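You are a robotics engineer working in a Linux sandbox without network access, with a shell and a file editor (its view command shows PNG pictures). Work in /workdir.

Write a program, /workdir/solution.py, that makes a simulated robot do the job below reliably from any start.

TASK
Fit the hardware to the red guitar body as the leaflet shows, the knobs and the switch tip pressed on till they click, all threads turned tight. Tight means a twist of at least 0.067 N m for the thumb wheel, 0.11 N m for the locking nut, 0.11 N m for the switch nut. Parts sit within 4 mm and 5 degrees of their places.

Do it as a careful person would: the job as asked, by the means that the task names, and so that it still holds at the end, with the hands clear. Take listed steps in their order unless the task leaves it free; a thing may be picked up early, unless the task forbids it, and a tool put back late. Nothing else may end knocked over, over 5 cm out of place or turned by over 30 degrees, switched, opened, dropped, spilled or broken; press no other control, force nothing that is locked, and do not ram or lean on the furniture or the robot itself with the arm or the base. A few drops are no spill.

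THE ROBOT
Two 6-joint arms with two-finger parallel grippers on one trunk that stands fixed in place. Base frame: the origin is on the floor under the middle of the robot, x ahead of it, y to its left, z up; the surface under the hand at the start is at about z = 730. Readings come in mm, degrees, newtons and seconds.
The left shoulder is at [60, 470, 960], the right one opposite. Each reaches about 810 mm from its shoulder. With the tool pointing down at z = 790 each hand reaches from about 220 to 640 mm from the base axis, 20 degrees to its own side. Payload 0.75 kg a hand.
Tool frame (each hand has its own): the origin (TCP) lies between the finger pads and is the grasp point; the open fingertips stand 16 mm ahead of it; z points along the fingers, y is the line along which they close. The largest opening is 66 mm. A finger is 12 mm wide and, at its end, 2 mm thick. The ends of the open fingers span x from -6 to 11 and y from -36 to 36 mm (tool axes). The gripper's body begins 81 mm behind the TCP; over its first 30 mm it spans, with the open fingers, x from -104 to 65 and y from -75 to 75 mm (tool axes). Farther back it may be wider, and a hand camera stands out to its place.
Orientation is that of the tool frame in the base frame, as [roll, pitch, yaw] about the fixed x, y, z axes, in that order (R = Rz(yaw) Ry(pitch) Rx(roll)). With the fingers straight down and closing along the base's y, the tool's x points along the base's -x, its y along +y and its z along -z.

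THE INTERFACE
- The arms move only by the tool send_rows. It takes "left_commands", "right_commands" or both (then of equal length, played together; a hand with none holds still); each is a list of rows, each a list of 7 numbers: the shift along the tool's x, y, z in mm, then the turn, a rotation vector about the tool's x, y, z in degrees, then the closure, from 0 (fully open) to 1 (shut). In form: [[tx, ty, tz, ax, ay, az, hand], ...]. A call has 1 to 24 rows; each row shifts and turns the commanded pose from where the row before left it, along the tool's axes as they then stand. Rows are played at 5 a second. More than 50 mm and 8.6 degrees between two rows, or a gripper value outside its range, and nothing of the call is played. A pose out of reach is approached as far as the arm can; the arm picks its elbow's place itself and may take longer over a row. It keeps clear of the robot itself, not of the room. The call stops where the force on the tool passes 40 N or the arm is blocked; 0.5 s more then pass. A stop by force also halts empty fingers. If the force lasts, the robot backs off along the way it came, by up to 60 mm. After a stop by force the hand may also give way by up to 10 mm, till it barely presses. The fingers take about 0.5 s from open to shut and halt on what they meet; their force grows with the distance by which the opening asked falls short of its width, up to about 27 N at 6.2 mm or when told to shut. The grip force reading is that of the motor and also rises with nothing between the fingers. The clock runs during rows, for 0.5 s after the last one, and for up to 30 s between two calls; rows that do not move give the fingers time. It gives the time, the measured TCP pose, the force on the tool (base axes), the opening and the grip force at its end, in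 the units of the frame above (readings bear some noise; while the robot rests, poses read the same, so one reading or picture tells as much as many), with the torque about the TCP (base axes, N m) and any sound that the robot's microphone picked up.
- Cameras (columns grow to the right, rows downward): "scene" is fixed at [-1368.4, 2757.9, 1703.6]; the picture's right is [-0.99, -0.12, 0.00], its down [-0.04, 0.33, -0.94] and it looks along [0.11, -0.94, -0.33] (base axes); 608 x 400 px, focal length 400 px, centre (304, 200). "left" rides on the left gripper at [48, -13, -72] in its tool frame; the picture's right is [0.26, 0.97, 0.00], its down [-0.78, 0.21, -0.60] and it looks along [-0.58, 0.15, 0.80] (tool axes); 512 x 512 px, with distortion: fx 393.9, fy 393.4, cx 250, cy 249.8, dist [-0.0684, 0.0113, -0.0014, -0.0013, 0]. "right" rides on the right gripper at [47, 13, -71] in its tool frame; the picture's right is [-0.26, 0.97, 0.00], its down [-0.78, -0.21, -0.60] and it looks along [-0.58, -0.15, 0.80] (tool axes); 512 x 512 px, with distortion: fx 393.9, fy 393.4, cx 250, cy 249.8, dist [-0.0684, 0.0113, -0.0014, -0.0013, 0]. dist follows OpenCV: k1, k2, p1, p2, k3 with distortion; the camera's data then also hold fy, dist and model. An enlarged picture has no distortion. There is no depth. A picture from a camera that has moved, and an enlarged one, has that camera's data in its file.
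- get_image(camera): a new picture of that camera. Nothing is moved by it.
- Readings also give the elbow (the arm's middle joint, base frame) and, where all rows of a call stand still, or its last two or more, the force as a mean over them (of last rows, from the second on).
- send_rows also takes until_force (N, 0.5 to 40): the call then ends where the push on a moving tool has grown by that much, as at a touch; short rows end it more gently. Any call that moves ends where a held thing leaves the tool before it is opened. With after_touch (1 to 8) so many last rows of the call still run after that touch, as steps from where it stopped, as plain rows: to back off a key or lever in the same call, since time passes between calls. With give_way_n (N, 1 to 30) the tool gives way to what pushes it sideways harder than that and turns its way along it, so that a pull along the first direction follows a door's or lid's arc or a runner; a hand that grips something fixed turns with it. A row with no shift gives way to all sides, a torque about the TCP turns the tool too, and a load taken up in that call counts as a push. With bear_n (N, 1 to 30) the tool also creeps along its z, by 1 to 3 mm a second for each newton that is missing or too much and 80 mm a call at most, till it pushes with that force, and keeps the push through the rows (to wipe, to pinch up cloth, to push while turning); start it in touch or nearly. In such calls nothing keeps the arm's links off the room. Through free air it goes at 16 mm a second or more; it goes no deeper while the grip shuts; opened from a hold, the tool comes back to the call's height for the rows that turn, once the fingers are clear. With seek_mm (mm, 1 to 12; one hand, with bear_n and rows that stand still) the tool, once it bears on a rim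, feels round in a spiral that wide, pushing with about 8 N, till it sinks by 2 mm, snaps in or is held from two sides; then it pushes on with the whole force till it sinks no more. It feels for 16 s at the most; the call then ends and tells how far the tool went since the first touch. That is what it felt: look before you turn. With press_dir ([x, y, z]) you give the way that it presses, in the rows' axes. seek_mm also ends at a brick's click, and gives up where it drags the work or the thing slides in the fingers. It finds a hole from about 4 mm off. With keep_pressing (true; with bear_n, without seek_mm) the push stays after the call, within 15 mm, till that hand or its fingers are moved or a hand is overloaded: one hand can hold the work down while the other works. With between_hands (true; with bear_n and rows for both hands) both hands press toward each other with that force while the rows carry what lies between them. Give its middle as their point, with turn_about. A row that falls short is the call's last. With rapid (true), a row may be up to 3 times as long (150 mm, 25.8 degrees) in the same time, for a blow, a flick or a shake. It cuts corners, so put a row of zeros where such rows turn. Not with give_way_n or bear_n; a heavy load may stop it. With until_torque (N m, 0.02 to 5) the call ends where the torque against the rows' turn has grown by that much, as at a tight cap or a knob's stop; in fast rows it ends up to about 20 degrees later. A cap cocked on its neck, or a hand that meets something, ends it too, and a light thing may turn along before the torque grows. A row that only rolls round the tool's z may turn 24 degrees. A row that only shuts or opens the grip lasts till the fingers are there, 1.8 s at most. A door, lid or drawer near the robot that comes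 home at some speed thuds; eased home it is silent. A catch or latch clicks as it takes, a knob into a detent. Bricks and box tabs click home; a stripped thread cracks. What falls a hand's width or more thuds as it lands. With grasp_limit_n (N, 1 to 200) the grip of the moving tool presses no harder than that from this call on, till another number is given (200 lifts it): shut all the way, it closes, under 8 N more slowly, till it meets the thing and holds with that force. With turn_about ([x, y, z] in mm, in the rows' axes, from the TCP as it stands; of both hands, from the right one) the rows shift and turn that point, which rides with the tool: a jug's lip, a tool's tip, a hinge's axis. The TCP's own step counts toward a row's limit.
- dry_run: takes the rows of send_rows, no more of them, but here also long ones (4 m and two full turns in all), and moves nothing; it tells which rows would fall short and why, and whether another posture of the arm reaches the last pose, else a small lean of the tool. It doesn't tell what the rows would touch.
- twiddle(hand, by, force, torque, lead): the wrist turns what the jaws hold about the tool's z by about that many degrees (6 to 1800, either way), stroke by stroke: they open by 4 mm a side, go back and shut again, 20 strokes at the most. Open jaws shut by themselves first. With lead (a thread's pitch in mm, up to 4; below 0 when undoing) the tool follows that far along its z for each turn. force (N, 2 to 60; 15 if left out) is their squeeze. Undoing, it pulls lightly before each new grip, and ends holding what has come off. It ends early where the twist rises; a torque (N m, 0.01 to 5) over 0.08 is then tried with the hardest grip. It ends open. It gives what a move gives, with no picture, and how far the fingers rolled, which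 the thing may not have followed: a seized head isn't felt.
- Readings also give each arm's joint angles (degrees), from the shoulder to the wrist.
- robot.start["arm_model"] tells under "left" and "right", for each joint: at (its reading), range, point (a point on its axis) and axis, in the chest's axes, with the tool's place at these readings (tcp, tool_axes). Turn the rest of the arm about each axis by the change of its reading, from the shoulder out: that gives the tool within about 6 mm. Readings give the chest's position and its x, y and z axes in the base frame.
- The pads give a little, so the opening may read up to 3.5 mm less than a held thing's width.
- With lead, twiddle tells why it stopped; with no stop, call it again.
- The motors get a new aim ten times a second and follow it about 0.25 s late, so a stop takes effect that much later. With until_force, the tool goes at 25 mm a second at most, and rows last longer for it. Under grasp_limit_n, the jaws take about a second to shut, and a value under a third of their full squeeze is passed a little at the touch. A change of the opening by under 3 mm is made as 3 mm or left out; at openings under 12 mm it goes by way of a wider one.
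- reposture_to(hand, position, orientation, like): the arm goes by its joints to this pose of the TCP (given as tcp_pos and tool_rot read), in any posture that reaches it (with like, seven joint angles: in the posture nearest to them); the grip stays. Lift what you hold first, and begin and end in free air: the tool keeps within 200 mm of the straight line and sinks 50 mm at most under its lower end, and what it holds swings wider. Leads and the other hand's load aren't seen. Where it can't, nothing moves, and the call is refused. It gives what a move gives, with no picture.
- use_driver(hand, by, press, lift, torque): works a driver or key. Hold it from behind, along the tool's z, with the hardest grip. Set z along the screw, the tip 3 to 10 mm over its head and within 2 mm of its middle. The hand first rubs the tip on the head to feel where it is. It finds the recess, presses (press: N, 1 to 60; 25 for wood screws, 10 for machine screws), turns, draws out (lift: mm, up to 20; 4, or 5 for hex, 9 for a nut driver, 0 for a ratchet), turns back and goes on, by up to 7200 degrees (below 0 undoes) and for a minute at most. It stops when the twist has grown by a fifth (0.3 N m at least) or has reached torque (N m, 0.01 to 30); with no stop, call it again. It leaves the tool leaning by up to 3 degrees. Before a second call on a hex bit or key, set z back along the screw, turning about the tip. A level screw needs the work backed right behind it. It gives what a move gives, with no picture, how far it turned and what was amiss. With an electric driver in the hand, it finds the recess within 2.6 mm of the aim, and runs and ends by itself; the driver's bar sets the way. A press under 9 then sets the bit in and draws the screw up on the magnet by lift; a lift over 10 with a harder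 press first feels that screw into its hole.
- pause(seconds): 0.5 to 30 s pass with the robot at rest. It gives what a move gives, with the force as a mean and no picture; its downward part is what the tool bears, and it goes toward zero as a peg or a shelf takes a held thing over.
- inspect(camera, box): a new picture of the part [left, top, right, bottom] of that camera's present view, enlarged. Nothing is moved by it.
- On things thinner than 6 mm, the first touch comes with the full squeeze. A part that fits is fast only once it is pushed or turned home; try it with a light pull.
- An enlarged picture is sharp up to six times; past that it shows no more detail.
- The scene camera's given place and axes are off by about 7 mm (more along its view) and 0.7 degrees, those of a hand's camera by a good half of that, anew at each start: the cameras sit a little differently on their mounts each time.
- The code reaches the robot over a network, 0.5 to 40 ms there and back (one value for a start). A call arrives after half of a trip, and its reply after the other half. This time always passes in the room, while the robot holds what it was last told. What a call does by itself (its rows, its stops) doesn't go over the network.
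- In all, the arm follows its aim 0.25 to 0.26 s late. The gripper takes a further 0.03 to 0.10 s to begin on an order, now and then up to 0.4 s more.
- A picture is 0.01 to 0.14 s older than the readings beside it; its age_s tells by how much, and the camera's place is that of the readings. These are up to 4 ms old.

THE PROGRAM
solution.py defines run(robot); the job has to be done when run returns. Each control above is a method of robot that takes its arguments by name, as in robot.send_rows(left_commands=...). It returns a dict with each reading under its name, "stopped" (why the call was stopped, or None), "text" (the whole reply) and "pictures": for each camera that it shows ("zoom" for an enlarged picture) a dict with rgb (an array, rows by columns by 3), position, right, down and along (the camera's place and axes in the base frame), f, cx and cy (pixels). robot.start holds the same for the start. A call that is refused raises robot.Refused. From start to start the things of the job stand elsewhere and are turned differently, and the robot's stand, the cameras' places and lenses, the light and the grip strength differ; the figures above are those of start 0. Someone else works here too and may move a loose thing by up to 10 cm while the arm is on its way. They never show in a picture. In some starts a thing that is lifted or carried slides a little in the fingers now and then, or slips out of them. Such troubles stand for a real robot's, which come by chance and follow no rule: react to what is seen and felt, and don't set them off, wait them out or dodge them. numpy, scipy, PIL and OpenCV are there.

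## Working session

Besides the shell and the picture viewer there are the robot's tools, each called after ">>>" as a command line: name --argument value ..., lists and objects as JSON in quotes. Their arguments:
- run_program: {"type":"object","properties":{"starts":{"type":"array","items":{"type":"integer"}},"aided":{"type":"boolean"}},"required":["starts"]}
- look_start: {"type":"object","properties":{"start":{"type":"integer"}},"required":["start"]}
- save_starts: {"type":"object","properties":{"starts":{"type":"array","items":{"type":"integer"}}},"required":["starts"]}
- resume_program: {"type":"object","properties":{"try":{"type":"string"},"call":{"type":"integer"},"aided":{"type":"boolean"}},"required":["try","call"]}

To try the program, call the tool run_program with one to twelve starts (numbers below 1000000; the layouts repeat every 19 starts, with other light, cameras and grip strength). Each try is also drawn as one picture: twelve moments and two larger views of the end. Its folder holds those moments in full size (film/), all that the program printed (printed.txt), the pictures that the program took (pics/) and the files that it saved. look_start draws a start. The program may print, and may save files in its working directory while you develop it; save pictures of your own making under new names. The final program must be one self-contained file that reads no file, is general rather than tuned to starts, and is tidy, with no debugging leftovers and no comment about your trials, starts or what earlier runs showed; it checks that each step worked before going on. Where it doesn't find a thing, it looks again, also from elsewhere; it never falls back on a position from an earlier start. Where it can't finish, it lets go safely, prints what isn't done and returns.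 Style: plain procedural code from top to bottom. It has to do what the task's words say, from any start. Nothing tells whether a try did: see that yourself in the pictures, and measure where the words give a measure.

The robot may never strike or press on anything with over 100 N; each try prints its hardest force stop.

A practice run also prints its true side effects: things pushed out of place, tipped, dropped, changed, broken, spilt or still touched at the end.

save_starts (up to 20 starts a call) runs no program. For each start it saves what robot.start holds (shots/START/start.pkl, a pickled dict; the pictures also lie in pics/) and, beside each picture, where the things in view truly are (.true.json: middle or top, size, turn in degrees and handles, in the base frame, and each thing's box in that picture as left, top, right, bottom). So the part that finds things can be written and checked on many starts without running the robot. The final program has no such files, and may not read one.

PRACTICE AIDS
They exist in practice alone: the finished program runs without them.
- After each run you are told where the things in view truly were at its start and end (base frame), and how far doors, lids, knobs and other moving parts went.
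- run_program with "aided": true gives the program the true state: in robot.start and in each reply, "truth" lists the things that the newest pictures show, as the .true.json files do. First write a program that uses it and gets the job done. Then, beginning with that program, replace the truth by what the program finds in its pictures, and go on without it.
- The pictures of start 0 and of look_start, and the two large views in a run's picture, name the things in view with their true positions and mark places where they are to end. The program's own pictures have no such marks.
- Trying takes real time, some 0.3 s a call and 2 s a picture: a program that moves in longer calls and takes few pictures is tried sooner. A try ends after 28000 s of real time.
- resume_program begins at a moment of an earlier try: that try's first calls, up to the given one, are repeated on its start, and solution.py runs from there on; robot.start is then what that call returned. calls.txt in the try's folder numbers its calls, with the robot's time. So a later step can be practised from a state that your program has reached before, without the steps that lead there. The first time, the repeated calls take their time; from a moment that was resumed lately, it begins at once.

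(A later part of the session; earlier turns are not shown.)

```bash
cd /workdir/dev; cat src/f_pick.py
```

```text
# ------------------------------------------------------------------ finding and picking parts

def is_round(part):
    length, width, _ = KINDS[part["kind"]]["size"]
    return length == width


def part_pieces(part):
    """The corners of the convex pieces that make up the part."""
    kind = KINDS[part["kind"]]
    x, y, z = kind["size"]
    if is_round(part):
        return [np.vstack([circle(0, 0, height, x / 2, ANY, 12)[:, :3] for height in (0, z)])]
    box = np.array([(i / 2, j / 2, k) for i in (-1, 1) for j in (-1, 1) for k in (0, 1)])
    if "window" not in kind:
        return [box * [x, y, z]]
    corners = np.vstack([box * [x, y, z], box * [*kind["window"], z]])
    return [corners[side * corners[:, axis] > 0] for axis in (0, 1) for side in (-1, 1)]


def behind_held(view):
    """The view without the part that the hand holds."""
    view = {**view, "mask": view["mask"].copy()}
    part = ARMS[view["hand"]]["holds"]
    for corners in part_pieces(part) if part else ():
        cover(view, apply(view["tool"] @ part["in_tool"], corners))
    return view


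def colour_agrees(view, part, pose):
    """Tells a gold knob from a black one."""
    kind = KINDS[part["kind"]]
    if "gold" not in kind:
        return True
    top = apply(pose, circle(0, 0, kind["size"][2], 7, ANY)[:, :3])
    red, _, blue = np.median(sample(view["image"], project(view, view["camera"], top[None]))[0], 0)
    return (red - blue > 45 or red > 190) == kind["gold"]


def fit_part(view, part, guesses, spread):
    """The best fit of the part's edges from any of the guesses, and the share of them that match."""
    fits = [fit(view, KINDS[part["kind"]]["edges"], guess, spread, (9, 7, 5, 3, 2, 2)) for guess in guesses]
    best = max(fits, key=lambda found: found["share"] * found["count"])
    return best["pose"], best["share"] * (best["count"] > 12)


def spot_lying(view, part, reach):
    """Finds the part near where it was last seen.  Its height is changed only where the picture asks for it."""
    guesses, turn = [part["pose"]], 0.1 if is_round(part) else 3
    if reach:
        rows = KINDS[part["kind"]]["edges"](apply(inv(part["pose"]), view["camera"][:3, 3]))
        guesses += [pose for _, pose in scan(view, rows, part["pose"], reach, [0] if is_round(part) else range(-6, 7, 2), 1.0, 2)]
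    pose, share = fit_part(view, part, guesses, [0.1, 0.1, turn, 3, 3, 0.01])
    other, other_share = fit_part(view, part, guesses, [turn / 3, turn / 3, turn, 3, 3, 3])
    if other_share > share + (0.15 if is_round(part) else 0.05):
        pose, share = other, other_share
    if share < 0.55:
        return False
    part["pose"] = levelled(pose, pose[2, 3])
    return True


def support(point):
    """The height of what lies under a point."""
    body = WORLD["body"]["pose"]
    x, y, _ = apply(inv(body), [*point[:2], BODY_Z])
    if cv2.pointPolygonTest(np.float32(BODY_OUTLINE), (x, y), False) > 0:
        return apply(body, [x, y, 0])[2]
    on_board = (np.abs(apply(inv(WORLD["board"]["pose"]), [*point[:2], BOARD_Z])[:2]) < BOARD_HALF).all()
    return BOARD_Z if on_board else BENCH_Z


def whereabouts(part):
    return WORLD["board"]["pose"] @ level(*part["slot"]) if part["slot"] else part["pose"]


def search(view, part, point, reach):
    """Looks for the part on its holder, on its place and lying round a point; tells whether it was found."""
    kind, best = KINDS[part["kind"]], None
    refit(view, "body")
    for other in PARTS:
        if other["fitted"] and is_round(other) and is_round(part) and other["spot"] != part["spot"]:
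            cover(view, apply(place_of(other, KINDS[other["kind"]]["home"]), *part_pieces(other)))
    others = [place_of(other, 0) if other["fitted"] else whereabouts(other) for other in PARTS
              if other is not part and (other["fitted"] or other["slot"])]
    guesses = [(seated_pose(part), None, 4, 0.15)]
    if part["holder"]:
        guesses.append((WORLD["board"]["pose"] @ level(*part["holder"]), part["holder"], 1, 0.08))
    for z in {round(support(point + r * unit(a)), -1) for r in (0, reach / 2, reach) for a in range(0, 360, 30)}:
        around = level(*point[:2], z)
        rows = kind["edges"](apply(inv(around), view["camera"][:3, 3]))
        for _, guess in scan(view, rows, around, reach, [0] if is_round(part) else range(-88, 91, 4), 1.5, 6):
            height = support(guess[:3, 3])
            if abs(height - z) < 6 and all(norm((other - guess)[:2, 3]) > 8 for other in others):
                guesses.append((levelled(guess, height), None, 1, 0))
    for guess, slot, doubt, bonus in guesses:
        spread = [0.3, 0.3, 0.1, 3, 3, doubt] if is_round(part) else [0.3 * doubt, doubt, 3, 3, 3, doubt]
        found = fit(view, kind["edges"], guess, spread, (7, 5, 3, 2, 2))
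        as_guessed = norm(difference(guess, found["pose"])[3:] / [doubt ** 0.5, doubt ** 0.5, doubt]) < 2.5
        share = found["share"] + bonus * as_guessed
        if (found["count"] > 0.7 * len(rows) and share > (best[0] if best else 0.8)
                and colour_agrees(view, part, found["pose"])):
            best = share, found["pose"], slot if as_guessed else None
    if best:
        part["pose"], part["slot"] = levelled(best[1], best[1][2, 3]), best[2]
    return best is not None


def find_part(part):
    """Looks for a part round the place where it was last known to be, from one side after another."""
    last = whereabouts(part)[:3, 3]
    hand = "left" if last[1] > 100 else "right"
    yaw = outward(hand, last)
    park(OTHER[hand])
    ARMS[hand]["opening"] = FULL_OPENING
    for swing, ahead, aside in ((0, 0, 0), (40, 0, 70), (-40, 0, -70), (15, 90, 0), (-15, -90, 0)):
        point = last + ahead * unit(yaw) + aside * unit(yaw + 90)
        point[2] = support(point)
        lean = np.interp(norm(point[:2] - SHOULDER[hand]), [480, 680], [0, 25])
        travel(hand, viewpoint(hand, point, 300, yaw + swing, lean))
        if search(look(hand), part, point, 150):
            return True
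    return False


def grasp_pose(part, yaw, lean, along):
    """The tool pose that has the part between the pads; a long part far away is taken by its near half."""
    kind = KINDS[part["kind"]]
    pad = 1.3 if "twist" in kind else 3.0
    grip = kind["grip"] if part["slot"] else max(kind["grip"], 0.3 if kind["size"][2] > 4 else -0.7)
    middle = (max(grip, 0) + kind["size"][2]) / 2
    slant = np.radians(lean)
    depth = FINGER_END - (middle - grip - (8.3 - pad) * np.sin(slant)) / np.cos(slant)
    along = 0 if is_round(part) else along - 1.5 * max(lean - 25, 0)
    return pointing(apply(part["pose"], [along, 0, middle]), yaw, lean, depth) @ level(-pad, 0, 0)


def obstacles(part):
    """Points on all that is known to stand higher than what the part lies on."""
    body = np.vstack([body_edges(np.array([0, 0, 500.0])), polygon(BODY_OUTLINE, 0, ANY, 3)])
    points = [apply(WORLD["body"]["pose"], body[:, :3]), *part["felt"],
              apply(WORLD["board"]["pose"], rectangle(*BOARD_HALF, 0, ANY, 6)[:, :3])]
    for other in PARTS:
        if other["holder"] and other["holder"][2]:
            x, y, z = other["holder"]
            stub = circle(0, 0, z + 4, 4, ANY) if is_round(other) else rectangle(34, 18, z + 4, ANY)
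            points.append(apply(WORLD["board"]["pose"] @ level(x, y, 0), stub[:, :3]))
        if other is not part and (other["fitted"] or other["seen"]):
            pose = place_of(other, KINDS[other["kind"]]["home"]) if other["fitted"] else whereabouts(other)
            x, y, z = KINDS[other["kind"]]["size"]
            top = circle(0, 0, z, x / 2, ANY) if is_round(other) else rectangle(x / 2, y / 2, z, ANY)
            points.append(apply(pose, top[:, :3]))
    points = np.vstack(points)
    return points[points[:, 2] > part["pose"][2, 3] + 2]


def plan_grasp(hand, part):
    """Yaw, lean, shift along the part and opening with which the hand reaches it and keeps clear of its neighbours."""
    things, width, plans = obstacles(part), KINDS[part["kind"]]["size"][1], []
    cramped = is_round(part) and part["pose"][0, 3] < 245
    for change in range(-80, 81, 20):
        yaw = facing(hand, part["pose"][:3, 3]) + change if is_round(part) else heading(part["pose"])
        lean, along = 0, change / 4
        while lean < 47 and stretch(hand, grasp_pose(part, yaw, lean, along)) > np.interp(lean, [18, 35], [572, 587]):
            lean += 1
        pose = grasp_pose(part, yaw, lean, along)
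        x, y, z = apply(inv(pose), things).T
        up = FINGER_END - z
        for room in (22, 14, 8):
            opening = min(width + room, FULL_OPENING)
            gaps = np.max([-up, -1.6 - 0.36 * up - x, x - 8.3 - 0.2 * up,
                           width / 2 - np.abs(y), np.abs(y) - opening / 2 - 2 - 0.44 * up], axis=0)
            merit = gaps.min(initial=3) - (0.2 if cramped else 0.02) * abs(change) + 0.06 * room - 0.04 * lean
            plans.append((merit - past_wall(pose) - max(stretch(hand, pose) - 587, 0), yaw, lean, along, opening))
    return max(plans)[1:]


def check_hold(view, part):
    """Tells whether the part is between the fingers, and notes where the picture shows it."""
    if ARMS[view["hand"]]["holds"] is not part:
        return False
    guess = view["tool"] @ part["in_tool"]
    swivel = KINDS[part["kind"]].get("swivel", 0.5 if is_round(part) else 3)
    loose = [0.3, 2 * swivel, 0.1, 4, 1, 3]
    pose, share = fit_part(view, part, [guess], [0.3, swivel, 0.1 if is_round(part) else 1, 3, 1, 0.1])
    if share < (0.6 if is_round(part) else 0.75):
        slid = fit_part(view, part, [guess @ level(x, 0, z) for x in (0, -4, 4) for z in (0, -4, 4)], loose)
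        pose, share = slid if slid[1] > max(share + 0.12, 0.78) else (pose, share)
    elif abs(difference(guess, pose)[3]) > 1.2:
        pose, share = fit_part(view, part, [pose], loose)
    if share > 0.6:
        part["in_tool"] = inv(view["tool"]) @ pose
    return True


def take_hold(hand, part):
    """Shuts the fingers on the part where it lies; tells whether they have it."""
    arm = ARMS[hand]
    yaw, lean, along, arm["opening"] = plan_grasp(hand, part)
    part["pose"] = level(*part["pose"][:3, 3], yaw)
    travel(hand, within_reach(hand, raised(grasp_pose(part, yaw, lean, along), 50)))
    for height, reach in ((7, 14), (0, 0), (None, 0)):
        view = look(hand)
        board_stands = not (part["slot"] and reach) or refit(view, "board")
        if reach:
            part["pose"] = level(*whereabouts(part)[:3, 3], yaw)
        if not board_stands or not spot_lying(view, part, reach):
            rise(hand, 45)
            return False
        if height is not None:
            goal = raised(grasp_pose(part, heading(part["pose"]), lean, along), height)
            if not settle(hand, goal, 3.0 if height else 0.9) and (tool_pose(hand) - goal)[2, 3] > 2.5:
                tips = [(3.3, side * (arm["opening"] / 2 + 1), FINGER_END) for side in (-1, 1)]
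                part["felt"].append(apply(tool_pose(hand), tips))
                rise(hand, 45)
                return False
    ease(hand, 0.4)
    set_opening(hand, 0, grasp_limit_n=200)
    part["in_tool"] = inv(tool_pose(hand)) @ part["pose"]
    part["in_tool"][1, 3] = 0
    if not gripping(hand, part):
        let_go(hand, part)
        return False
    part["slot"], arm["holds"] = None, part
    return True


def pick(hand, part):
    """Takes the part up from where it lies; tells whether the hand has it."""
    if not take_hold(hand, part):
        return False
    rise(hand, 35)
    return check_hold(look(hand), part)
```

```bash
cd /workdir/dev; cat src/g_fit.py src/h_job.py
```

```text
# ------------------------------------------------------------------ setting parts down

def place_of(part, height):
    return WORLD["body"]["pose"] @ raised(part["place"], height)


def seated_pose(part):
    """Where the part sits once it has been set on its place and turned as far as it has."""
    kind = KINDS[part["kind"]]
    return place_of(part, np.interp(part["turned"], [0, kind.get("run", 1)], [kind["rest"], kind["home"]]))


def carrying(hand, part, pose):
    """The tool pose that has the held part at the pose; a round part may face any way."""
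    if is_round(part):
        pose = pose @ level(0, 0, 0, facing(hand, pose[:3, 3]) - heading(pose))
    return pose @ inv(part["in_tool"])


def held_height(hand, part):
    return (inv(WORLD["body"]["pose"]) @ tool_pose(hand) @ part["in_tool"])[2, 3]


def push_down(hand, depth, force=6.0):
    """Goes down in short steps until the tool is held up or has come that far."""
    arm, start = ARMS[hand], tool_pose(hand)[2, 3]
    free, sent = WORLD["reply"][hand + "_wrist_force"][2], 0.0
    while True:
        step = min(2.5, max(depth - (start - tool_pose(hand)[2, 3]), 1.0))
        sent += step
        done = play({hand: line(arm["aim"], raised(arm["aim"], -step), 1.3)})
        gone, push = start - tool_pose(hand)[2, 3], WORLD["reply"][hand + "_wrist_force"][2] - free
        if not done or gone > depth - 0.5 or push > force or sent - gone > 9:
            return gone


def let_go(hand, part):
    kind = KINDS[part["kind"]]
    ease(hand)
    ARMS[hand]["holds"] = None
    set_opening(hand, kind["size"][1] + kind.get("room", 12), grasp_limit_n=200)
    rise(hand, 45)


def sees_body(hand):
    """Takes a close look past the held part; if that doesn't show the body, the other hand seeks it."""
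    view = look(hand)
    check_hold(view, ARMS[hand]["holds"])
    if refit(view, "body"):
        return True
    find_again(OTHER[hand], "body")
    park(OTHER[hand])
    return False


def lower_on_tail(hand, part, attitude):
    """Brings the held part down on the body's tail in that attitude; tells whether the hand still has it."""
    def over(height):
        return carrying(hand, part, WORLD["body"]["pose"] @ level(*TAIL, height) @ attitude)

    for _ in range(2):
        travel(hand, within_reach(hand, over(35)))
        if not ARMS[hand]["holds"] or sees_body(hand):
            break
    if ARMS[hand]["holds"]:
        travel(hand, over(6))
        push_down(hand, held_height(hand, part) - attitude[2, 3] + 0.5, 4)
    if not ARMS[hand]["holds"]:
        return False
    pose = tool_pose(hand) @ part["in_tool"]
    part["pose"] = levelled(pose, support(pose[:3, 3]))
    return True


def put_down(hand, part, turn):
    """Lays the held part on the body's tail, turned so far from the body's x; tells whether it lies there."""
    if not lower_on_tail(hand, part, level(0, 0, 0, turn)):
        return False
    let_go(hand, part)
    return True


def top_side(hand, tipped):
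    """To which side (1: left, -1: right) the top of a tipped part faces.

    A pickup's base shows by its thin bright ear; the top of a bridge or tailpiece stands out beyond its side face.
    """
    def colours(xs, ys, z):
        strips = apply(tipped["pose"], [[(x, y, z) for x in xs] for y in ys])
        return sample(view["image"], project(view, view["camera"], strips)).mean(1)

    _, width, height = KINDS[tipped["kind"]]["size"]
    travel(hand, viewpoint(hand, tipped["pose"][:3, 3], 170, heading(tipped["pose"])))
    view = look(hand)
    spot_lying(view, tipped, 14)
    if "pickup" in tipped["kind"]:
        light = colours((-41, -39.5, -38), np.arange(-18, 18.1, 0.5), 25).min(1)
        ridge = light[4:-4] - np.maximum(light[:-8], light[8:])
        return 1 if ridge.argmax() < len(ridge) / 2 else -1
    left, face, right = colours(range(-28, 29, 2), (width / 2, 0, -width / 2), 0.75 * height)
    return 1 if norm(left - face) < norm(right - face) else -1


def roll_over(hand, fallen, side):
    """Raises that side of the held part past its balance and draws the fingers away, so that it falls onto the next face.

    It is tilted at an angle to the arm's plane, where the wrist would have to pass through straight.
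    """
    kind, body = KINDS[fallen["kind"]], WORLD["body"]["pose"]
    tail, width = apply(body, [*TAIL, 90]), kind["size"][1]
    yaw = outward(hand, tail) + 40 * side
    tilt = frame(spin([kind["tilt"] * side, 0, 0]), np.zeros(3)) @ level(0, side * width / 2, 0)
    travel(hand, pointing(tail, outward(hand, tail)))
    if lower_on_tail(hand, fallen, level(0, 0, 0, yaw - heading(body) - 90 * side) @ tilt):
        ease(hand)
        ARMS[hand]["holds"] = None
        set_opening(hand, width + 6)
        glide(hand, [shifted(tool_pose(hand), [0, 0, 3] - 28 * unit(yaw))], 7, free=False)
        rise(hand, 45)


def set_upright(part):
    """Looks for a long part that lies the wrong way up and rolls it back; tells whether it was then found upright.

    The left hand rolls it on the body's tail; one that lies far from that hand is first brought there as it is.
    """
    for _ in range(8):
        ways = ({**part, "kind": kind} for kind in KINDS[part["kind"]].get("fallen", ()))
        fallen = next(filter(find_part, ways), None)
        if fallen is None:
            break
        hand = "left" if fallen["pose"][1, 3] > -100 else "right"
        near = hand == "left" and plan_grasp(hand, fallen)[1] <= 15
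        park(OTHER[hand])
        side = top_side(hand, fallen) if near and "tipped" in fallen["kind"] else -1
        if pick(hand, fallen):
            if near:
                roll_over(hand, fallen, side)
            else:
                put_down(hand, fallen, -60 if hand == "left" else 0)
        part["pose"] = fallen["pose"]
        if find_part(part):
            return True
    return False


def fetch(part):
    """Tells whether the right hand has got the part.  What lies beyond its reach, the left hand lays on the body's tail."""
    hand = "right" if part["pose"][1, 3] < -100 or plan_grasp("right", part)[1] < 25 else "left"
    slanting = plan_grasp(hand, part)[1] > 15
    park(OTHER[hand])
    if pick(hand, part):
        if hand == "right":
            return True
        part["seen"] = put_down(hand, part, -60 if slanting else 45)
    elif part["slot"]:
        find_again("right", "board")
    return False


def on_seat(hand, part):
    """Tells whether the held part is on its seat; it may have slid off beside it, or caught at one end and tipped."""
    kind, pose = KINDS[part["kind"]], tool_pose(hand) @ part["in_tool"]
    x, y, z = (inv(seated_pose(part)) @ pose)[:3, 3]
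    if is_round(part):
        return z < (kind["entry"] - kind["rest"]) / 2 and np.hypot(x, y) < 3.5
    return z < 3 and abs(difference(seated_pose(part), pose)[1]) < 3.5


def seat(hand, part):
    """Sets the held part on its place; tells whether it has gone down as far as it should."""
    kind, arm, WORLD["clicks"], part["turned"] = KINDS[part["kind"]], ARMS[hand], 0, 0.0
    travel(hand, within_reach(hand, carrying(hand, part, place_of(part, kind["entry"] + 60))))
    if arm["holds"]:
        sees_body(hand)
    for attempt, (along, across) in enumerate(((0, 0), (0, 0), (1, 0), (-1, 0), (0, 1), (0, -1), (2, 0), (-2, 0))):
        if not arm["holds"]:
            return False
        travel(hand, within_reach(hand, carrying(hand, part, place_of(part, kind["entry"] + 28))))
        view = look(hand)
        if not check_hold(view, part):
            return False
        refit(view, "body")
        offset = spin([0, 0, outward(hand, view["tool"][:3, 3])]) @ [0.9 * along, 0.9 * across, 0]
        lower(hand, shifted(carrying(hand, part, place_of(part, kind["entry"] + 8)), offset))
        settle(hand, shifted(carrying(hand, part, place_of(part, kind["entry"] + 3)), offset), 0.6)
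        if not arm["holds"]:
            return False
        push_down(hand, held_height(hand, part) - kind["rest"] + kind.get("beyond", 3))
        down = on_seat(hand, part) and check_hold(look(hand), part) and on_seat(hand, part)
        if "clicks" in kind:
            if down:
                bear_down(hand, 24, held_height(hand, part) - kind["home"] + 2.5)
            down = WORLD["clicks"] > 0 or (down and attempt > 1)
        if down:
            return True
        rise(hand, 25)
    return False


# ------------------------------------------------------------------ making parts fast

SPARE_TURN = 900  # a part that turns this much farther than its thread is long has not caught it


def follow_thread(hand, part):
    """Moves the body to where a picture shows the part on its thread: the body creeps while threads are turned."""
    expected = seated_pose(part)
    guesses = [expected @ level(x, y, 0) for x, y in ((0, 0), (3, 0), (-3, 0), (0, 3), (0, -3))]
    pose, share = fit_part(look(hand), part, guesses, [0.1, 0.1, 0.1, 3, 3, 0.7])
    if share > 0.6:
        WORLD["body"]["pose"] = shifted(WORLD["body"]["pose"], (pose - expected)[:3, 3] * [1, 1, 0])


def regrip(hand, part, angle, pad):
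    """Lets go of a part on its thread, turns the wrist to the angle and takes hold again; tells whether it has it."""
    kind = KINDS[part["kind"]]
    for _ in range(3):
        if gripping(hand, part):
            ease(hand)
        else:
            rise(hand, 20)
        set_opening(hand, kind["size"][1] + 11)
        roll(hand, angle - read_joints(hand)[5])
        follow_thread(hand, part)
        goal = raised(seated_pose(part), kind.get("turning", kind["grip"]))
        goal = goal @ level(0, 0, 0, heading(inv(goal) @ tool_pose(hand))) @ frame(np.diag([1, -1, -1]), [-pad, 0, FINGER_END])
        if (np.abs(difference(goal, tool_pose(hand))) > [3, 3, 3, 1.5, 2.5, 1.8]).any():
            settle(hand, goal, 1.1)
            ease(hand, 0.4)
        set_opening(hand, 0, grasp_limit_n=kind["squeeze"])
        if gripping(hand, part):
            return True
    return False


def run_down(hand, part):
    """Turns the part down its thread; tells whether it has come to the stop."""
    kind, stalls = KINDS[part["kind"]], 0
    has_it = (gripping(hand, part) and tool_pose(hand)[2, 2] < -0.995) or regrip(hand, part, read_joints(hand)[5], 0.5)
    while has_it and part["turned"] < kind["run"] + SPARE_TURN:
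        start = read_joints(hand)[5]
        fast = np.clip(kind["run"] - 100 - part["turned"], 0, 150 - start)
        free = (fast < 1 or roll(hand, fast, until_torque=0.1)) and roll(hand, 150 - start - fast, 9, until_torque=0.04)
        part["turned"] += max(read_joints(hand)[5] - start, 30)
        stalls = 0 if free or read_joints(hand)[5] - start > 90 else stalls + 1
        if gripping(hand, part) and not free and (part["turned"] > kind["run"] - 100 or stalls > 3):
            part["turned"] = kind["run"]
            return True
        has_it = regrip(hand, part, -150, 0.5)
    return False


def pull_tight(hand, part):
    """Turns on until the twist asked for is felt, then some strokes more, so that it stays; tells whether it did."""
    kind, felt, strokes = KINDS[part["kind"]], False, 0
    for _ in range(10 + kind["strokes"]):
        if not regrip(hand, part, -25, 2.5):
            break
        if felt:
            roll(hand, 40, 5)
            strokes += gripping(hand, part)
        else:
            felt = not roll(hand, 50, 3, until_torque=kind["twist"]) and gripping(hand, part)
        if strokes == kind["strokes"]:
            return True
    return False


def on_thread(part):
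    """Tells whether the part lies on its thread, where it must not be lifted."""
    kind = KINDS[part["kind"]]
    return ("twist" in kind and part["turned"] < kind["run"] + SPARE_TURN
            and norm((part["pose"] - seated_pose(part))[:2, 3]) < 6)


def resume_turning(hand, part):
    """Takes hold of a part that lies on its thread; tells whether the fingers have it."""
    point = part["pose"][:3, 3]
    park(OTHER[hand])
    ARMS[hand]["opening"] = FULL_OPENING
    travel(hand, raised(pointing(point, facing(hand, point), 0, FINGER_END), 20))
    if not regrip(hand, part, read_joints(hand)[5], 0.5):
        let_go(hand, part)
        return False
    push_down(hand, 2)
    return True


def bear_down(hand, force, depth):
    """Pushes harder and harder, until a click, that force or that depth.

    Each joint is given just its share of a push straight down: a push from the side would jam the part.
    """
    start = tool_pose(hand)[2, 3]
    for push in np.minimum(np.arange(11, force + 10, 3), force):
        if WORLD["clicks"] or start - tool_pose(hand)[2, 3] > depth:
            return
        reply, aim = WORLD["reply"], ARMS[hand]["aim"]
        excess = np.r_[reply[hand + "_moment"], np.degrees(np.subtract(reply[hand + "_wrist_force"], [0, 0, push])) / 1000]
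        turn = chain(hand, read_joints(hand))[1].T @ excess / STIFFNESS
        if not play({hand: [chain(hand, joints_for(hand, aim) + np.clip(turn, -0.5, 0.5))[0]]}):
            return


def press_from_above(hand, part):
    kind = KINDS[part["kind"]]
    top = place_of(part, kind["rest"] + kind["size"][2] + 4)[:3, 3]
    pose = pointing(top, facing(hand, top), 0, FINGER_END) @ level(-3.3, 0, 0)
    ARMS[hand]["opening"] = 0
    travel(hand, raised(pose, 10))
    settle(hand, pose, 0.8)
    push_down(hand, 7)
    bear_down(hand, 33, kind["rest"] - kind["home"] + 3)
    ease(hand)
    rise(hand, 40)


def fasten(hand, part):
    """Screws or presses the seated part home and lets go; tells whether that was felt or heard."""
    kind, fast = KINDS[part["kind"]], True
    ARMS[hand]["holds"] = None
    if "twist" in kind:
        fast = run_down(hand, part) and pull_tight(hand, part)
    let_go(hand, part)
    if "clicks" in kind:
        for _ in range(2):
            if not WORLD["clicks"]:
                press_from_above(hand, part)
        fast = WORLD["clicks"] > 0
    return fast


def in_place(hand, part):
    """Tells whether a picture shows the part at home, and notes where a part with play has come to lie."""
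    kind = KINDS[part["kind"]]
    ARMS[hand]["opening"] = FULL_OPENING
    for swing, distance in ((0, 170), (45, 190), (-45, 190), (0, 230)):
        point = place_of(part, kind["home"] + kind["size"][2] / 2)[:3, 3]
        travel(hand, viewpoint(hand, point, distance, outward(hand, point) + swing - 10))
        view = look(hand)
        refit(view, "body")
        home = place_of(part, kind["home"])
        pose, share = fit_part(view, part, [home], [1.5, 1.5, 2, 2, 2, 3])
        if share > 0.55 and (np.abs(difference(home, pose)) < [4, 4, 4, 2.5, 2.5, 3.2]).all():
            pose, share = fit_part(view, part, [home], [0.1, 0.1, 2, 2, 2, 0.1])
            if share > 0.55 and "play" in kind:
                step = np.clip(difference(home, pose), -kind["play"], kind["play"]) * [0, 0, 1, 1, 1, 0]
                for other in PARTS:
                    if other["spot"] == part["spot"]:
                        other["place"] = nudge(other["place"], step)
            return True
    return False


# ------------------------------------------------------------------ the job

def begin(robot):
    """Sets up what is known at the start; the poses only tell where to look first."""
    start = robot.start
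    WORLD.clear()
    WORLD.update(robot=robot, reply=start, chest=np.array(start["chest position"], float),
                 sightings=[], stands=[], clicks=0)
    for name, edges, pose in (("body", body_edges, level(550, 0, BODY_Z)), ("board", board_edges, level(520, -425, BOARD_Z))):
        WORLD[name] = {"edges": edges, "pose": pose, "z": pose[2, 3], "tilt": 0.15, "stand": None}
    PARTS[:] = [{"kind": kind, "spot": spot, "place": level(*spot, 0), "holder": slot, "slot": slot,
                 "pose": level(440 if "pickup" in kind else 640, 300, BENCH_Z),
                 "seen": slot is not None, "fitted": False, "felt": [], "turned": 0.0}
                for kind, spot, slot in STEPS]
    for hand in HANDS:
        picture = start["pictures"][hand]
        axes = Rotation.from_matrix(np.array([picture["right"], picture["down"], picture["along"]]).T).as_matrix()
        ARMS[hand] = {"model": start["arm_model"][hand], "errors": np.zeros(len(ERROR_SPREAD)),
                      "mount": inv(read_pose(hand)) @ frame(axes, picture["position"]),
                      "aim": read_pose(hand), "lag": np.zeros(6), "opening": FULL_OPENING, "holds": None}


def prepare():
    """Calibrates the cameras and the arms, and draws the body within reach; tells whether all that worked."""
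    if not (all(calibrate_camera(hand) for hand in HANDS)
            and all(survey(name, name) or survey(name, name) for name in ("board", "body")) and draw_body_near()):
        return False
    survey("body", "body near")
    return True


def install(part):
    """Fetches, seats and fastens one part; tells whether it is fast in its place.

    After any mishap it looks where the part is and goes on from there.
    """
    kind, tried = KINDS[part["kind"]], False
    for _ in range(14):
        if not (part["seen"] or find_part(part) or set_upright(part)):
            return False
        part["pose"], part["seen"] = whereabouts(part), False
        if on_thread(part):
            seated = resume_turning("right", part)
        else:
            seated, tried = fetch(part) and seat("right", part), False
        if seated:
            if fasten("right", part) and ("clicks" in kind or in_place("right", part) or tried):
                return True
            part["pose"], part["seen"], tried = seated_pose(part), "clicks" in kind, True
        elif ARMS["right"]["holds"]:
            part["seen"] = put_down("right", part, 45)
    return False


def finish():
    for hand in HANDS:
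        if ARMS[hand]["holds"]:
            put_down(hand, ARMS[hand]["holds"], 45)
        ARMS[hand]["opening"] = FULL_OPENING
        park(hand)


def run(robot):
    begin(robot)
    try:
        if prepare():
            for part in PARTS:
                part["fitted"] = install(part)
                if not part["fitted"]:
                    break
                if part["spot"] == STUDS[0]:
                    keep_body_clear()
        else:
            print("The body and the parts board could not be found and brought within reach.")
    except robot.Refused as refusal:
        print("A move was refused:", refusal)
        for hand in HANDS:
            forget_aim(hand)
    finish()
    missing = [part["kind"] for part in PARTS if not part["fitted"]]
    print("Not done: " + ", ".join(missing) if missing else "All parts are fitted.")
```

```bash
cd /workdir/dev; cat src/c_arm.py
```

```text
# ------------------------------------------------------------------ arm model

# How far the readings may be off (degrees): five joint zeros, three sags, and the tool's own axes.
ERROR_SPREAD = np.array([0.6, 0.8, 0.8, 0.6, 0.8, 0.5, 0.5, 0.5, 0.3, 0.3, 4.0])
STIFFNESS = np.array([5.0, 5, 5, 2, 2, 2])  # of the joints, in N m per degree


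def chain(hand, joints):
    """Tool pose, Jacobian (base axes, per degree) and axis points for six joint angles."""
    model = ARMS[hand]["model"]
    pose, axes, points = frame(np.eye(3), WORLD["chest"]), [], []
    for i, angle in zip((0, 1, 3, 4, 5, 6), joints):
        axis, point = np.array(model["axis"][i]) / norm(model["axis"][i]), np.array(model["point"][i])
        axes.append(pose[:3, :3] @ axis)
        points.append(apply(pose, point))
        turn = spin(axis * (angle - model["at"][i]))
        pose = pose @ frame(turn, point - turn @ point)
    pose = pose @ frame(np.array(model["tool_axes"]).T, model["tcp"])
    axes, points = np.array(axes), np.array(points)
    return pose, np.hstack([axes, np.radians(np.cross(axes, pose[:3, 3] - points))]).T, points


def read_joints(hand):
    return np.array(WORLD["reply"][hand + "_joint angles"])[[0, 1, 3, 4, 5, 6]]


def read_pose(hand):
    reply = WORLD["reply"]
    rotation = Rotation.from_euler("xyz", reply[hand + "_tool_rot"], degrees=True).as_matrix()
    return frame(rotation, reply[hand + "_tcp_pos"])


def joints_for(hand, pose, near=None):
    joints = read_joints(hand) if near is None else near
    for _ in range(16):
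        at, jacobian, _ = chain(hand, joints)
        miss = (difference(at, pose).reshape(2, 3) @ at[:3, :3].T).ravel()
        step = np.linalg.solve(jacobian.T @ jacobian + 0.01 * np.eye(6), jacobian.T @ miss)
        joints = joints + step * min(1, 20 / (np.abs(step).max() + 1e-9))
        if np.abs(step).max() < 0.005:
            break
    return joints


def error_basis(hand, joints):
    """What each of the arm's first eight errors does to the tool, in the tool's axes."""
    pose, jacobian, points = chain(hand, joints)
    jacobian = np.kron(np.eye(2), pose[:3, :3].T) @ jacobian
    out = norm(np.vstack([points, pose[:3, 3]])[:, :2] - SHOULDER[hand], axis=1)
    levers = [(out[4] - out[1]) / 500, (out[4] - out[2]) / 300, (out[6] - out[4]) / 200]
    return np.hstack([jacobian[:, :5], jacobian[:, [1, 2, 4]] * levers])


def correction(basis, errors):
    return nudge(np.eye(4), basis @ errors[:8]) @ frame(spin(errors[8:]), np.zeros(3))


def tool_pose(hand):
    """Where the tool truly is, as far as the pictures have shown."""
    return read_pose(hand) @ correction(error_basis(hand, read_joints(hand)), ARMS[hand]["errors"])


def as_read(hand, pose):
    """The reading at which the tool truly stands at the pose."""
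    read, joints = pose, None
    for _ in range(3):
        joints = joints_for(hand, read, joints)
        read = pose @ inv(correction(error_basis(hand, joints), ARMS[hand]["errors"]))
    return read


def stretch(hand, pose):
    """Distance from the shoulder to the wrist; the arm is straight at 606."""
    return norm(apply(pose, [0, 0, -200]) - [*SHOULDER[hand], 960])


def within_reach(hand, pose, most=592.0):
    while stretch(hand, pose) > most:
        inward = SHOULDER[hand] - apply(pose, [0, 0, -200])[:2]
        pose = shifted(pose, [*(2 * inward / norm(inward)), 0])
    return pose


def past_wall(pose):
    """How far the gripper would come nearer to the wall on the right than it may."""
    return max(0, WALL_Y - apply(pose, GRIPPER_CORNERS)[:, 1].min())


def outward(hand, point):
    """The yaw that points from the shoulder to the point."""
    d = np.asarray(point)[:2] - SHOULDER[hand]
    return np.degrees(np.arctan2(d[1], d[0]))


def facing(hand, point):
    """The yaw for an upright tool: outward, but near the robot straight ahead, where the gripper is slimmest."""
    return outward(hand, point) * np.interp(point[0], [245, 280], [0, 1])


# ------------------------------------------------------------------ moving

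def gripping(hand, part):
    return -3.5 < WORLD["reply"][hand + "_opening"] - KINDS[part["kind"]]["size"][1] < 1.5


def send(**arguments):
    """Sends rows and takes note of clicks and of parts that have left the fingers."""
    reply = WORLD["reply"] = WORLD["robot"].send_rows(**arguments)
    WORLD["clicks"] += any(sound in str(reply.get("heard")) for sound in ("snap", "click"))
    for hand, arm in ARMS.items():
        if arm["holds"] and not gripping(hand, arm["holds"]):
            arm["holds"]["pose"] = tool_pose(hand) @ arm["holds"]["in_tool"]
            arm["holds"] = None
    return reply


def forget_aim(hand):
    """After a stop the robot's command is the pose that it has come to."""
    ARMS[hand].update(aim=read_pose(hand), lag=np.zeros(6))


def line(start, end, step=40.0, turn=7.5):
    d = difference(start, end)
    count = max(1, int(np.ceil(max(norm(d[3:]) / step, norm(d[:3]) / turn))))
    return [nudge(start, d * i / count) for i in range(1, count + 1)]


def play(paths, **options):
    """Sends paths of equal length, one for each hand; tells whether they ran to their end."""
    for first in range(0, len(next(iter(paths.values()))), 24):
        commands = {}
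        for hand, path in paths.items():
            arm, rows = ARMS[hand], []
            for pose in path[first:first + 24]:
                d = difference(arm["aim"], pose).round(6)
                rows.append([*map(float, d[3:]), *map(float, d[:3]), float(1 - arm["opening"] / FULL_OPENING)])
                arm["aim"] = pose
            commands[hand + "_commands"] = rows
        reply = send(**commands, **options)
        if reply["stopped"] or any("out of reach" in key for key in reply):
            for hand in paths:
                forget_aim(hand)
            return False
    return True


def friction(hand, pose):
    """By how many degrees each joint's friction holds it back."""
    out = norm(pose[:2, 3] - SHOULDER[hand])
    return np.array([0.12, np.interp(out, [300, 480], [0.55, 0.78]), 0.35, 0.08, 0.18, 0.05])


def glide(hand, poses, step=40.0, free=True, **options):
    """Takes the tool in straight lines through true poses, with each joint's aim leading by its friction.

    Tells whether it came through without being held up.  A move through free air also teaches
    the steady part of the joints' lag.
    """
    arm, path = ARMS[hand], [read_pose(hand)]
    for pose in poses:
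        path += line(path[-1], as_read(hand, pose), step)
    joints = joints_for(hand, path[0])
    way = np.clip((joints_for(hand, arm["aim"]) - joints - arm["lag"]) / friction(hand, path[0]), -1, 1)
    aims = [arm["aim"]]
    for pose in path[1:]:
        before, joints = joints, joints_for(hand, pose, joints)
        way = np.clip(way + (joints - before) / 0.02, -1, 1)
        lead = arm["lag"] + way * friction(hand, pose)
        for at in ([before, joints] if len(aims) == 1 else [joints]):
            aims += line(aims[-1], chain(hand, at + lead)[0], 49, 8.4)
    done = play({hand: aims[1:] + aims[-1:]}, **options) and WORLD["reply"][hand + "_wrist_force"][2] < 9
    if done and free:
        gain = np.interp(norm((path[-1] - read_pose(hand))[:3, 3]), [1.2, 3], [0.3, 1])
        arm["lag"] = arm["lag"] + gain * (joints - joints_for(hand, read_pose(hand)))
        if norm((arm["aim"] - read_pose(hand))[:3, 3]) > 32:
            forget_aim(hand)
            return False
    return done


def set_opening(hand, opening, **options):
    ARMS[hand]["opening"] = float(np.clip(opening, 0, FULL_OPENING))
    play({hand: [ARMS[hand]["aim"]]}, **options)


def lower(hand, pose, before=(), rise=24.0, **options):
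    """Comes down on a pose, always in the same way, so that the joints' friction acts alike.

    With the wrist at the shoulder's height the elbow would stand still, so there it comes in at a slant.
    """
    yaw = outward(hand, pose[:3, 3])
    slant = np.interp(apply(pose, [0, 0, -200])[2], [970, 1030], [0.3, 0]) * unit(yaw) + [0, 0, 1]
    top = shifted(pose, rise * slant + 4 * unit(yaw + 90))
    way = [top, *(shifted(pose, share * rise * slant) for share in (0.65, 0.35, 0.15, 0.04))]
    return glide(hand, [*before, *(within_reach(hand, p, 601) for p in way), pose], **options)


def settle(hand, pose, tolerance, strokes=8):
    """Repeats the down stroke until the tool rests on the pose; asks for less as it goes."""
    for stroke in range(strokes):
        if not lower(hand, pose):
            return False
        miss = difference(pose, tool_pose(hand))
        allowed = tolerance * (1 + 0.15 * stroke)
        if norm(miss[3:5]) < allowed and abs(miss[5]) < 0.6 + allowed and norm(miss[:3]) < 1.5:
            return True
    return False


def bend_elbow(hand):
    """Bends an arm that is nearly straight.

    The elbow is straight at 11 degrees and may fold the wrong way from there; swinging the hand inward prevents that.
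    """
    for _ in range(5):
        joints = read_joints(hand)
        if joints[2] > 22:
            return
        change = np.array([0, -2.5, 5, 0, 8, 0] if joints[2] < 15 else [0, -6, 10, 0, -4, 0])
        half, whole = (chain(hand, joints + share * change)[0] for share in (0.5, 1))
        play({hand: line(ARMS[hand]["aim"], half, 49, 8.4) + [whole, whole]})


def travel(hand, pose, height=865.0):
    """Goes up, across and down to a pose."""
    bend_elbow(hand)
    here = tool_pose(hand)
    way = []
    if norm(here[:2, 3] - pose[:2, 3]) > 30 or norm(difference(here, pose)[:3]) > 10:
        way = [within_reach(hand, raised(p, max(0, height - p[2, 3])), 598) for p in (here, raised(pose, 24))]
    return lower(hand, pose, way)


def rise(hand, height):
    """Lifts the tool straight up, gently at first."""
    here = tool_pose(hand)
    heights = [h for h in (1.5, 4, 8, 14, 22) if h < height] + [height]
    return glide(hand, [within_reach(hand, raised(here, h), 602) for h in heights], 20, free=height > 10)


def ease(hand, share=1.0):
    """Takes that share of the load off the joints where they stand."""
    arm = ARMS[hand]
    load = joints_for(hand, arm["aim"]) - joints_for(hand, read_pose(hand)) - arm["lag"]
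    return play({hand: line(arm["aim"], chain(hand, joints_for(hand, arm["aim"]) - share * load)[0])})


def roll(hand, angle, rate=23.0, **options):
    """Turns the tool about its own z and nothing else."""
    count = int(np.ceil(abs(angle) / rate)) or 1
    aim = ARMS[hand]["aim"]
    return play({hand: [aim @ level(0, 0, 0, angle * i / count) for i in range(1, count + 1)]}, **options)


def park(hand):
    pose = pointing([290, 330 if hand == "left" else -350, 930], 0)
    for _ in range(3):
        if norm((tool_pose(hand) - pose)[:3, 3]) > 40:
            travel(hand, pose)


# ------------------------------------------------------------------ looking

def cover(view, points):
    """Masks out the convex thing with these corners."""
    ahead = (points - view["camera"][:3, 3]) @ view["camera"][:3, 2] > 3
    if ahead.any():
        hull = cv2.convexHull(np.int32(np.clip(project(view, view["camera"], points[ahead]), -5000, 5000)))
        cv2.fillConvexPoly(view["mask"], hull, 1)
        cv2.polylines(view["mask"], [hull], True, 1, 6)


def look(hand, fingers_too=False):
    arm = ARMS[hand]
    picture = WORLD["robot"].get_image(camera=hand)["pictures"][hand]
    view = {key: picture[key] for key in ("f", "fy", "cx", "cy", "dist")}
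    view.update(hand=hand, read=read_pose(hand), basis=error_basis(hand, read_joints(hand)),
                tool=tool_pose(hand), opening=WORLD["reply"][hand + "_opening"],
                image=cv2.GaussianBlur(np.float32(picture["rgb"]), (0, 0), 0.8),
                mask=np.zeros((512, 512), np.uint8))
    view["camera"] = view["tool"] @ arm["mount"]
    if not fingers_too:
        for side in (-1, 1):
            cover(view, apply(view["tool"], finger_corners(view["opening"], side)))
    return view


def find_fingers(view):
    """The pose of the true camera mount's error, from the fingers' edges."""
    mount = ARMS[view["hand"]]["mount"]
    rows = moved(finger_edges(mount[:3, 3], view["opening"]), inv(mount))
    view = {**view, "camera": np.eye(4)}
    normals = edge_normals(view, np.eye(4), rows)[1]
    light = np.log(view["image"].max(-1) + 15)
    shifts = np.mgrid[-12:13, -12:13, -27:28:3].reshape(3, -1).T
    pixels = project(view, np.eye(4), rows[:, :3] + shifts[:, None])
    score = sum(np.clip(sample(light, pixels + gap * normals) - sample(light, pixels - gap * normals), 0, 0.7)
                for gap in (3, 6)).mean(1)
    guess = frame(np.eye(3), shifts[score.argmax()])
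    return fit(view, lambda eye: rows, guess, [0.3, 0.3, 0.3, 20, 20, 20], (9, 6, 4, 3, 2, 2))


def calibrate_camera(hand):
    """Finds where the camera sits on the hand; tells whether the fingers were seen well."""
    information, pull, good = np.diag([11.0, 11, 11, 0.01, 0.01, 0.01]), np.zeros(6), 0
    for x, y in ((290, 330 if hand == "left" else 450), (260, 540), (380, 400)):
        travel(hand, pointing([x, np.copysign(y, SHOULDER[hand][1]), 940], 0))
        for opening in (34, 48, 66):
            set_opening(hand, opening)
            found = find_fingers(look(hand, fingers_too=True))
            if found["share"] > 0.7:
                information = information + found["information"]
                pull += (found["information"] + np.diag([11.0, 11, 11, 0, 0, 0])) @ difference(np.eye(4), found["pose"])
                good += 1
        if good >= 2:
            ARMS[hand]["mount"] = ARMS[hand]["mount"] @ inv(nudge(np.eye(4), np.linalg.solve(information, pull)))
            return True
    return False


def calibrate_arms():
    """Fits the arms' errors and the big things' poses to all that has been seen of them."""
    sightings, stands = WORLD["sightings"], WORLD["stands"]
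    count = len(ERROR_SPREAD)

    def unpack(x):
        errors = dict(zip(HANDS, x[:2 * count].reshape(2, count)))
        return errors, [nudge(s["pose"], d) for s, d in zip(stands, x[2 * count:].reshape(-1, 6))]

    def misses(x):
        errors, poses = unpack(x)
        out = [errors[hand] / ERROR_SPREAD for hand in HANDS]
        for stand, pose in zip(stands, poses):
            out.append([*(pose[:2, 2] / np.radians(stand["tilt"])), (pose[2, 3] - stand["z"]) / (5 * stand["tilt"])])
        for s in sightings:
            seen = s["read"] @ correction(s["basis"], errors[s["hand"]]) @ s["in_tool"]
            out.append(s["weight"] @ difference(seen, poses[s["stand"]]))
        return np.concatenate(out)

    start = np.r_[ARMS["left"]["errors"], ARMS["right"]["errors"], np.zeros(6 * len(stands))]
    errors, poses = unpack(least_squares(misses, start, loss="soft_l1", f_scale=2, max_nfev=8).x)
    for hand in HANDS:
        ARMS[hand]["errors"] = errors[hand]
    for stand, pose in zip(stands, poses):
        stand["pose"] = pose


def stand_of(thing):
    return thing["pose"] if thing["stand"] is None else WORLD["stands"][thing["stand"]]["pose"]


def note_sighting(view, name, found, doubt):
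    """Files a good view of the body or the board; a thing that has moved beyond doubt begins a new stand."""
    thing = WORLD[name]
    earlier = sum(sighting["hand"] == view["hand"] for sighting in WORLD["sightings"])
    if thing["stand"] is None or norm(difference(thing["pose"], found["pose"])[2:5] * [2, 1, 1]) > max(80 / 2 ** earlier, doubt):
        thing["stand"] = len(WORLD["stands"])
        WORLD["stands"].append({"pose": found["pose"], "z": thing["z"], "tilt": thing["tilt"]})
    scatter = inv(found["information"] + 1e-4 * np.eye(6)) + np.diag([0.05] * 3 + [0.25] * 3) ** 2
    WORLD["sightings"].append({"hand": view["hand"], "read": view["read"], "basis": view["basis"],
                               "in_tool": inv(view["tool"]) @ found["pose"], "stand": thing["stand"],
                               "weight": np.linalg.cholesky(inv(scatter)).T})
    other = WORLD["board" if name == "body" else "body"]
    before = stand_of(other)
    calibrate_arms()
    thing["pose"], other["pose"] = stand_of(thing), stand_of(other) @ inv(before) @ other["pose"]


def viewpoint(hand, point, distance, yaw, lean=0.0):
    """A tool pose from which the point lies between the open fingers in the picture."""
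    camera, ray = np.array([47, 0, -71]), np.array([-0.42, 0, 0.91])
    pose = pointing(point, yaw, lean) @ frame(np.eye(3), -camera - distance * ray)
    return within_reach(hand, shifted(pose, [0, past_wall(pose), 0]), 585)
```

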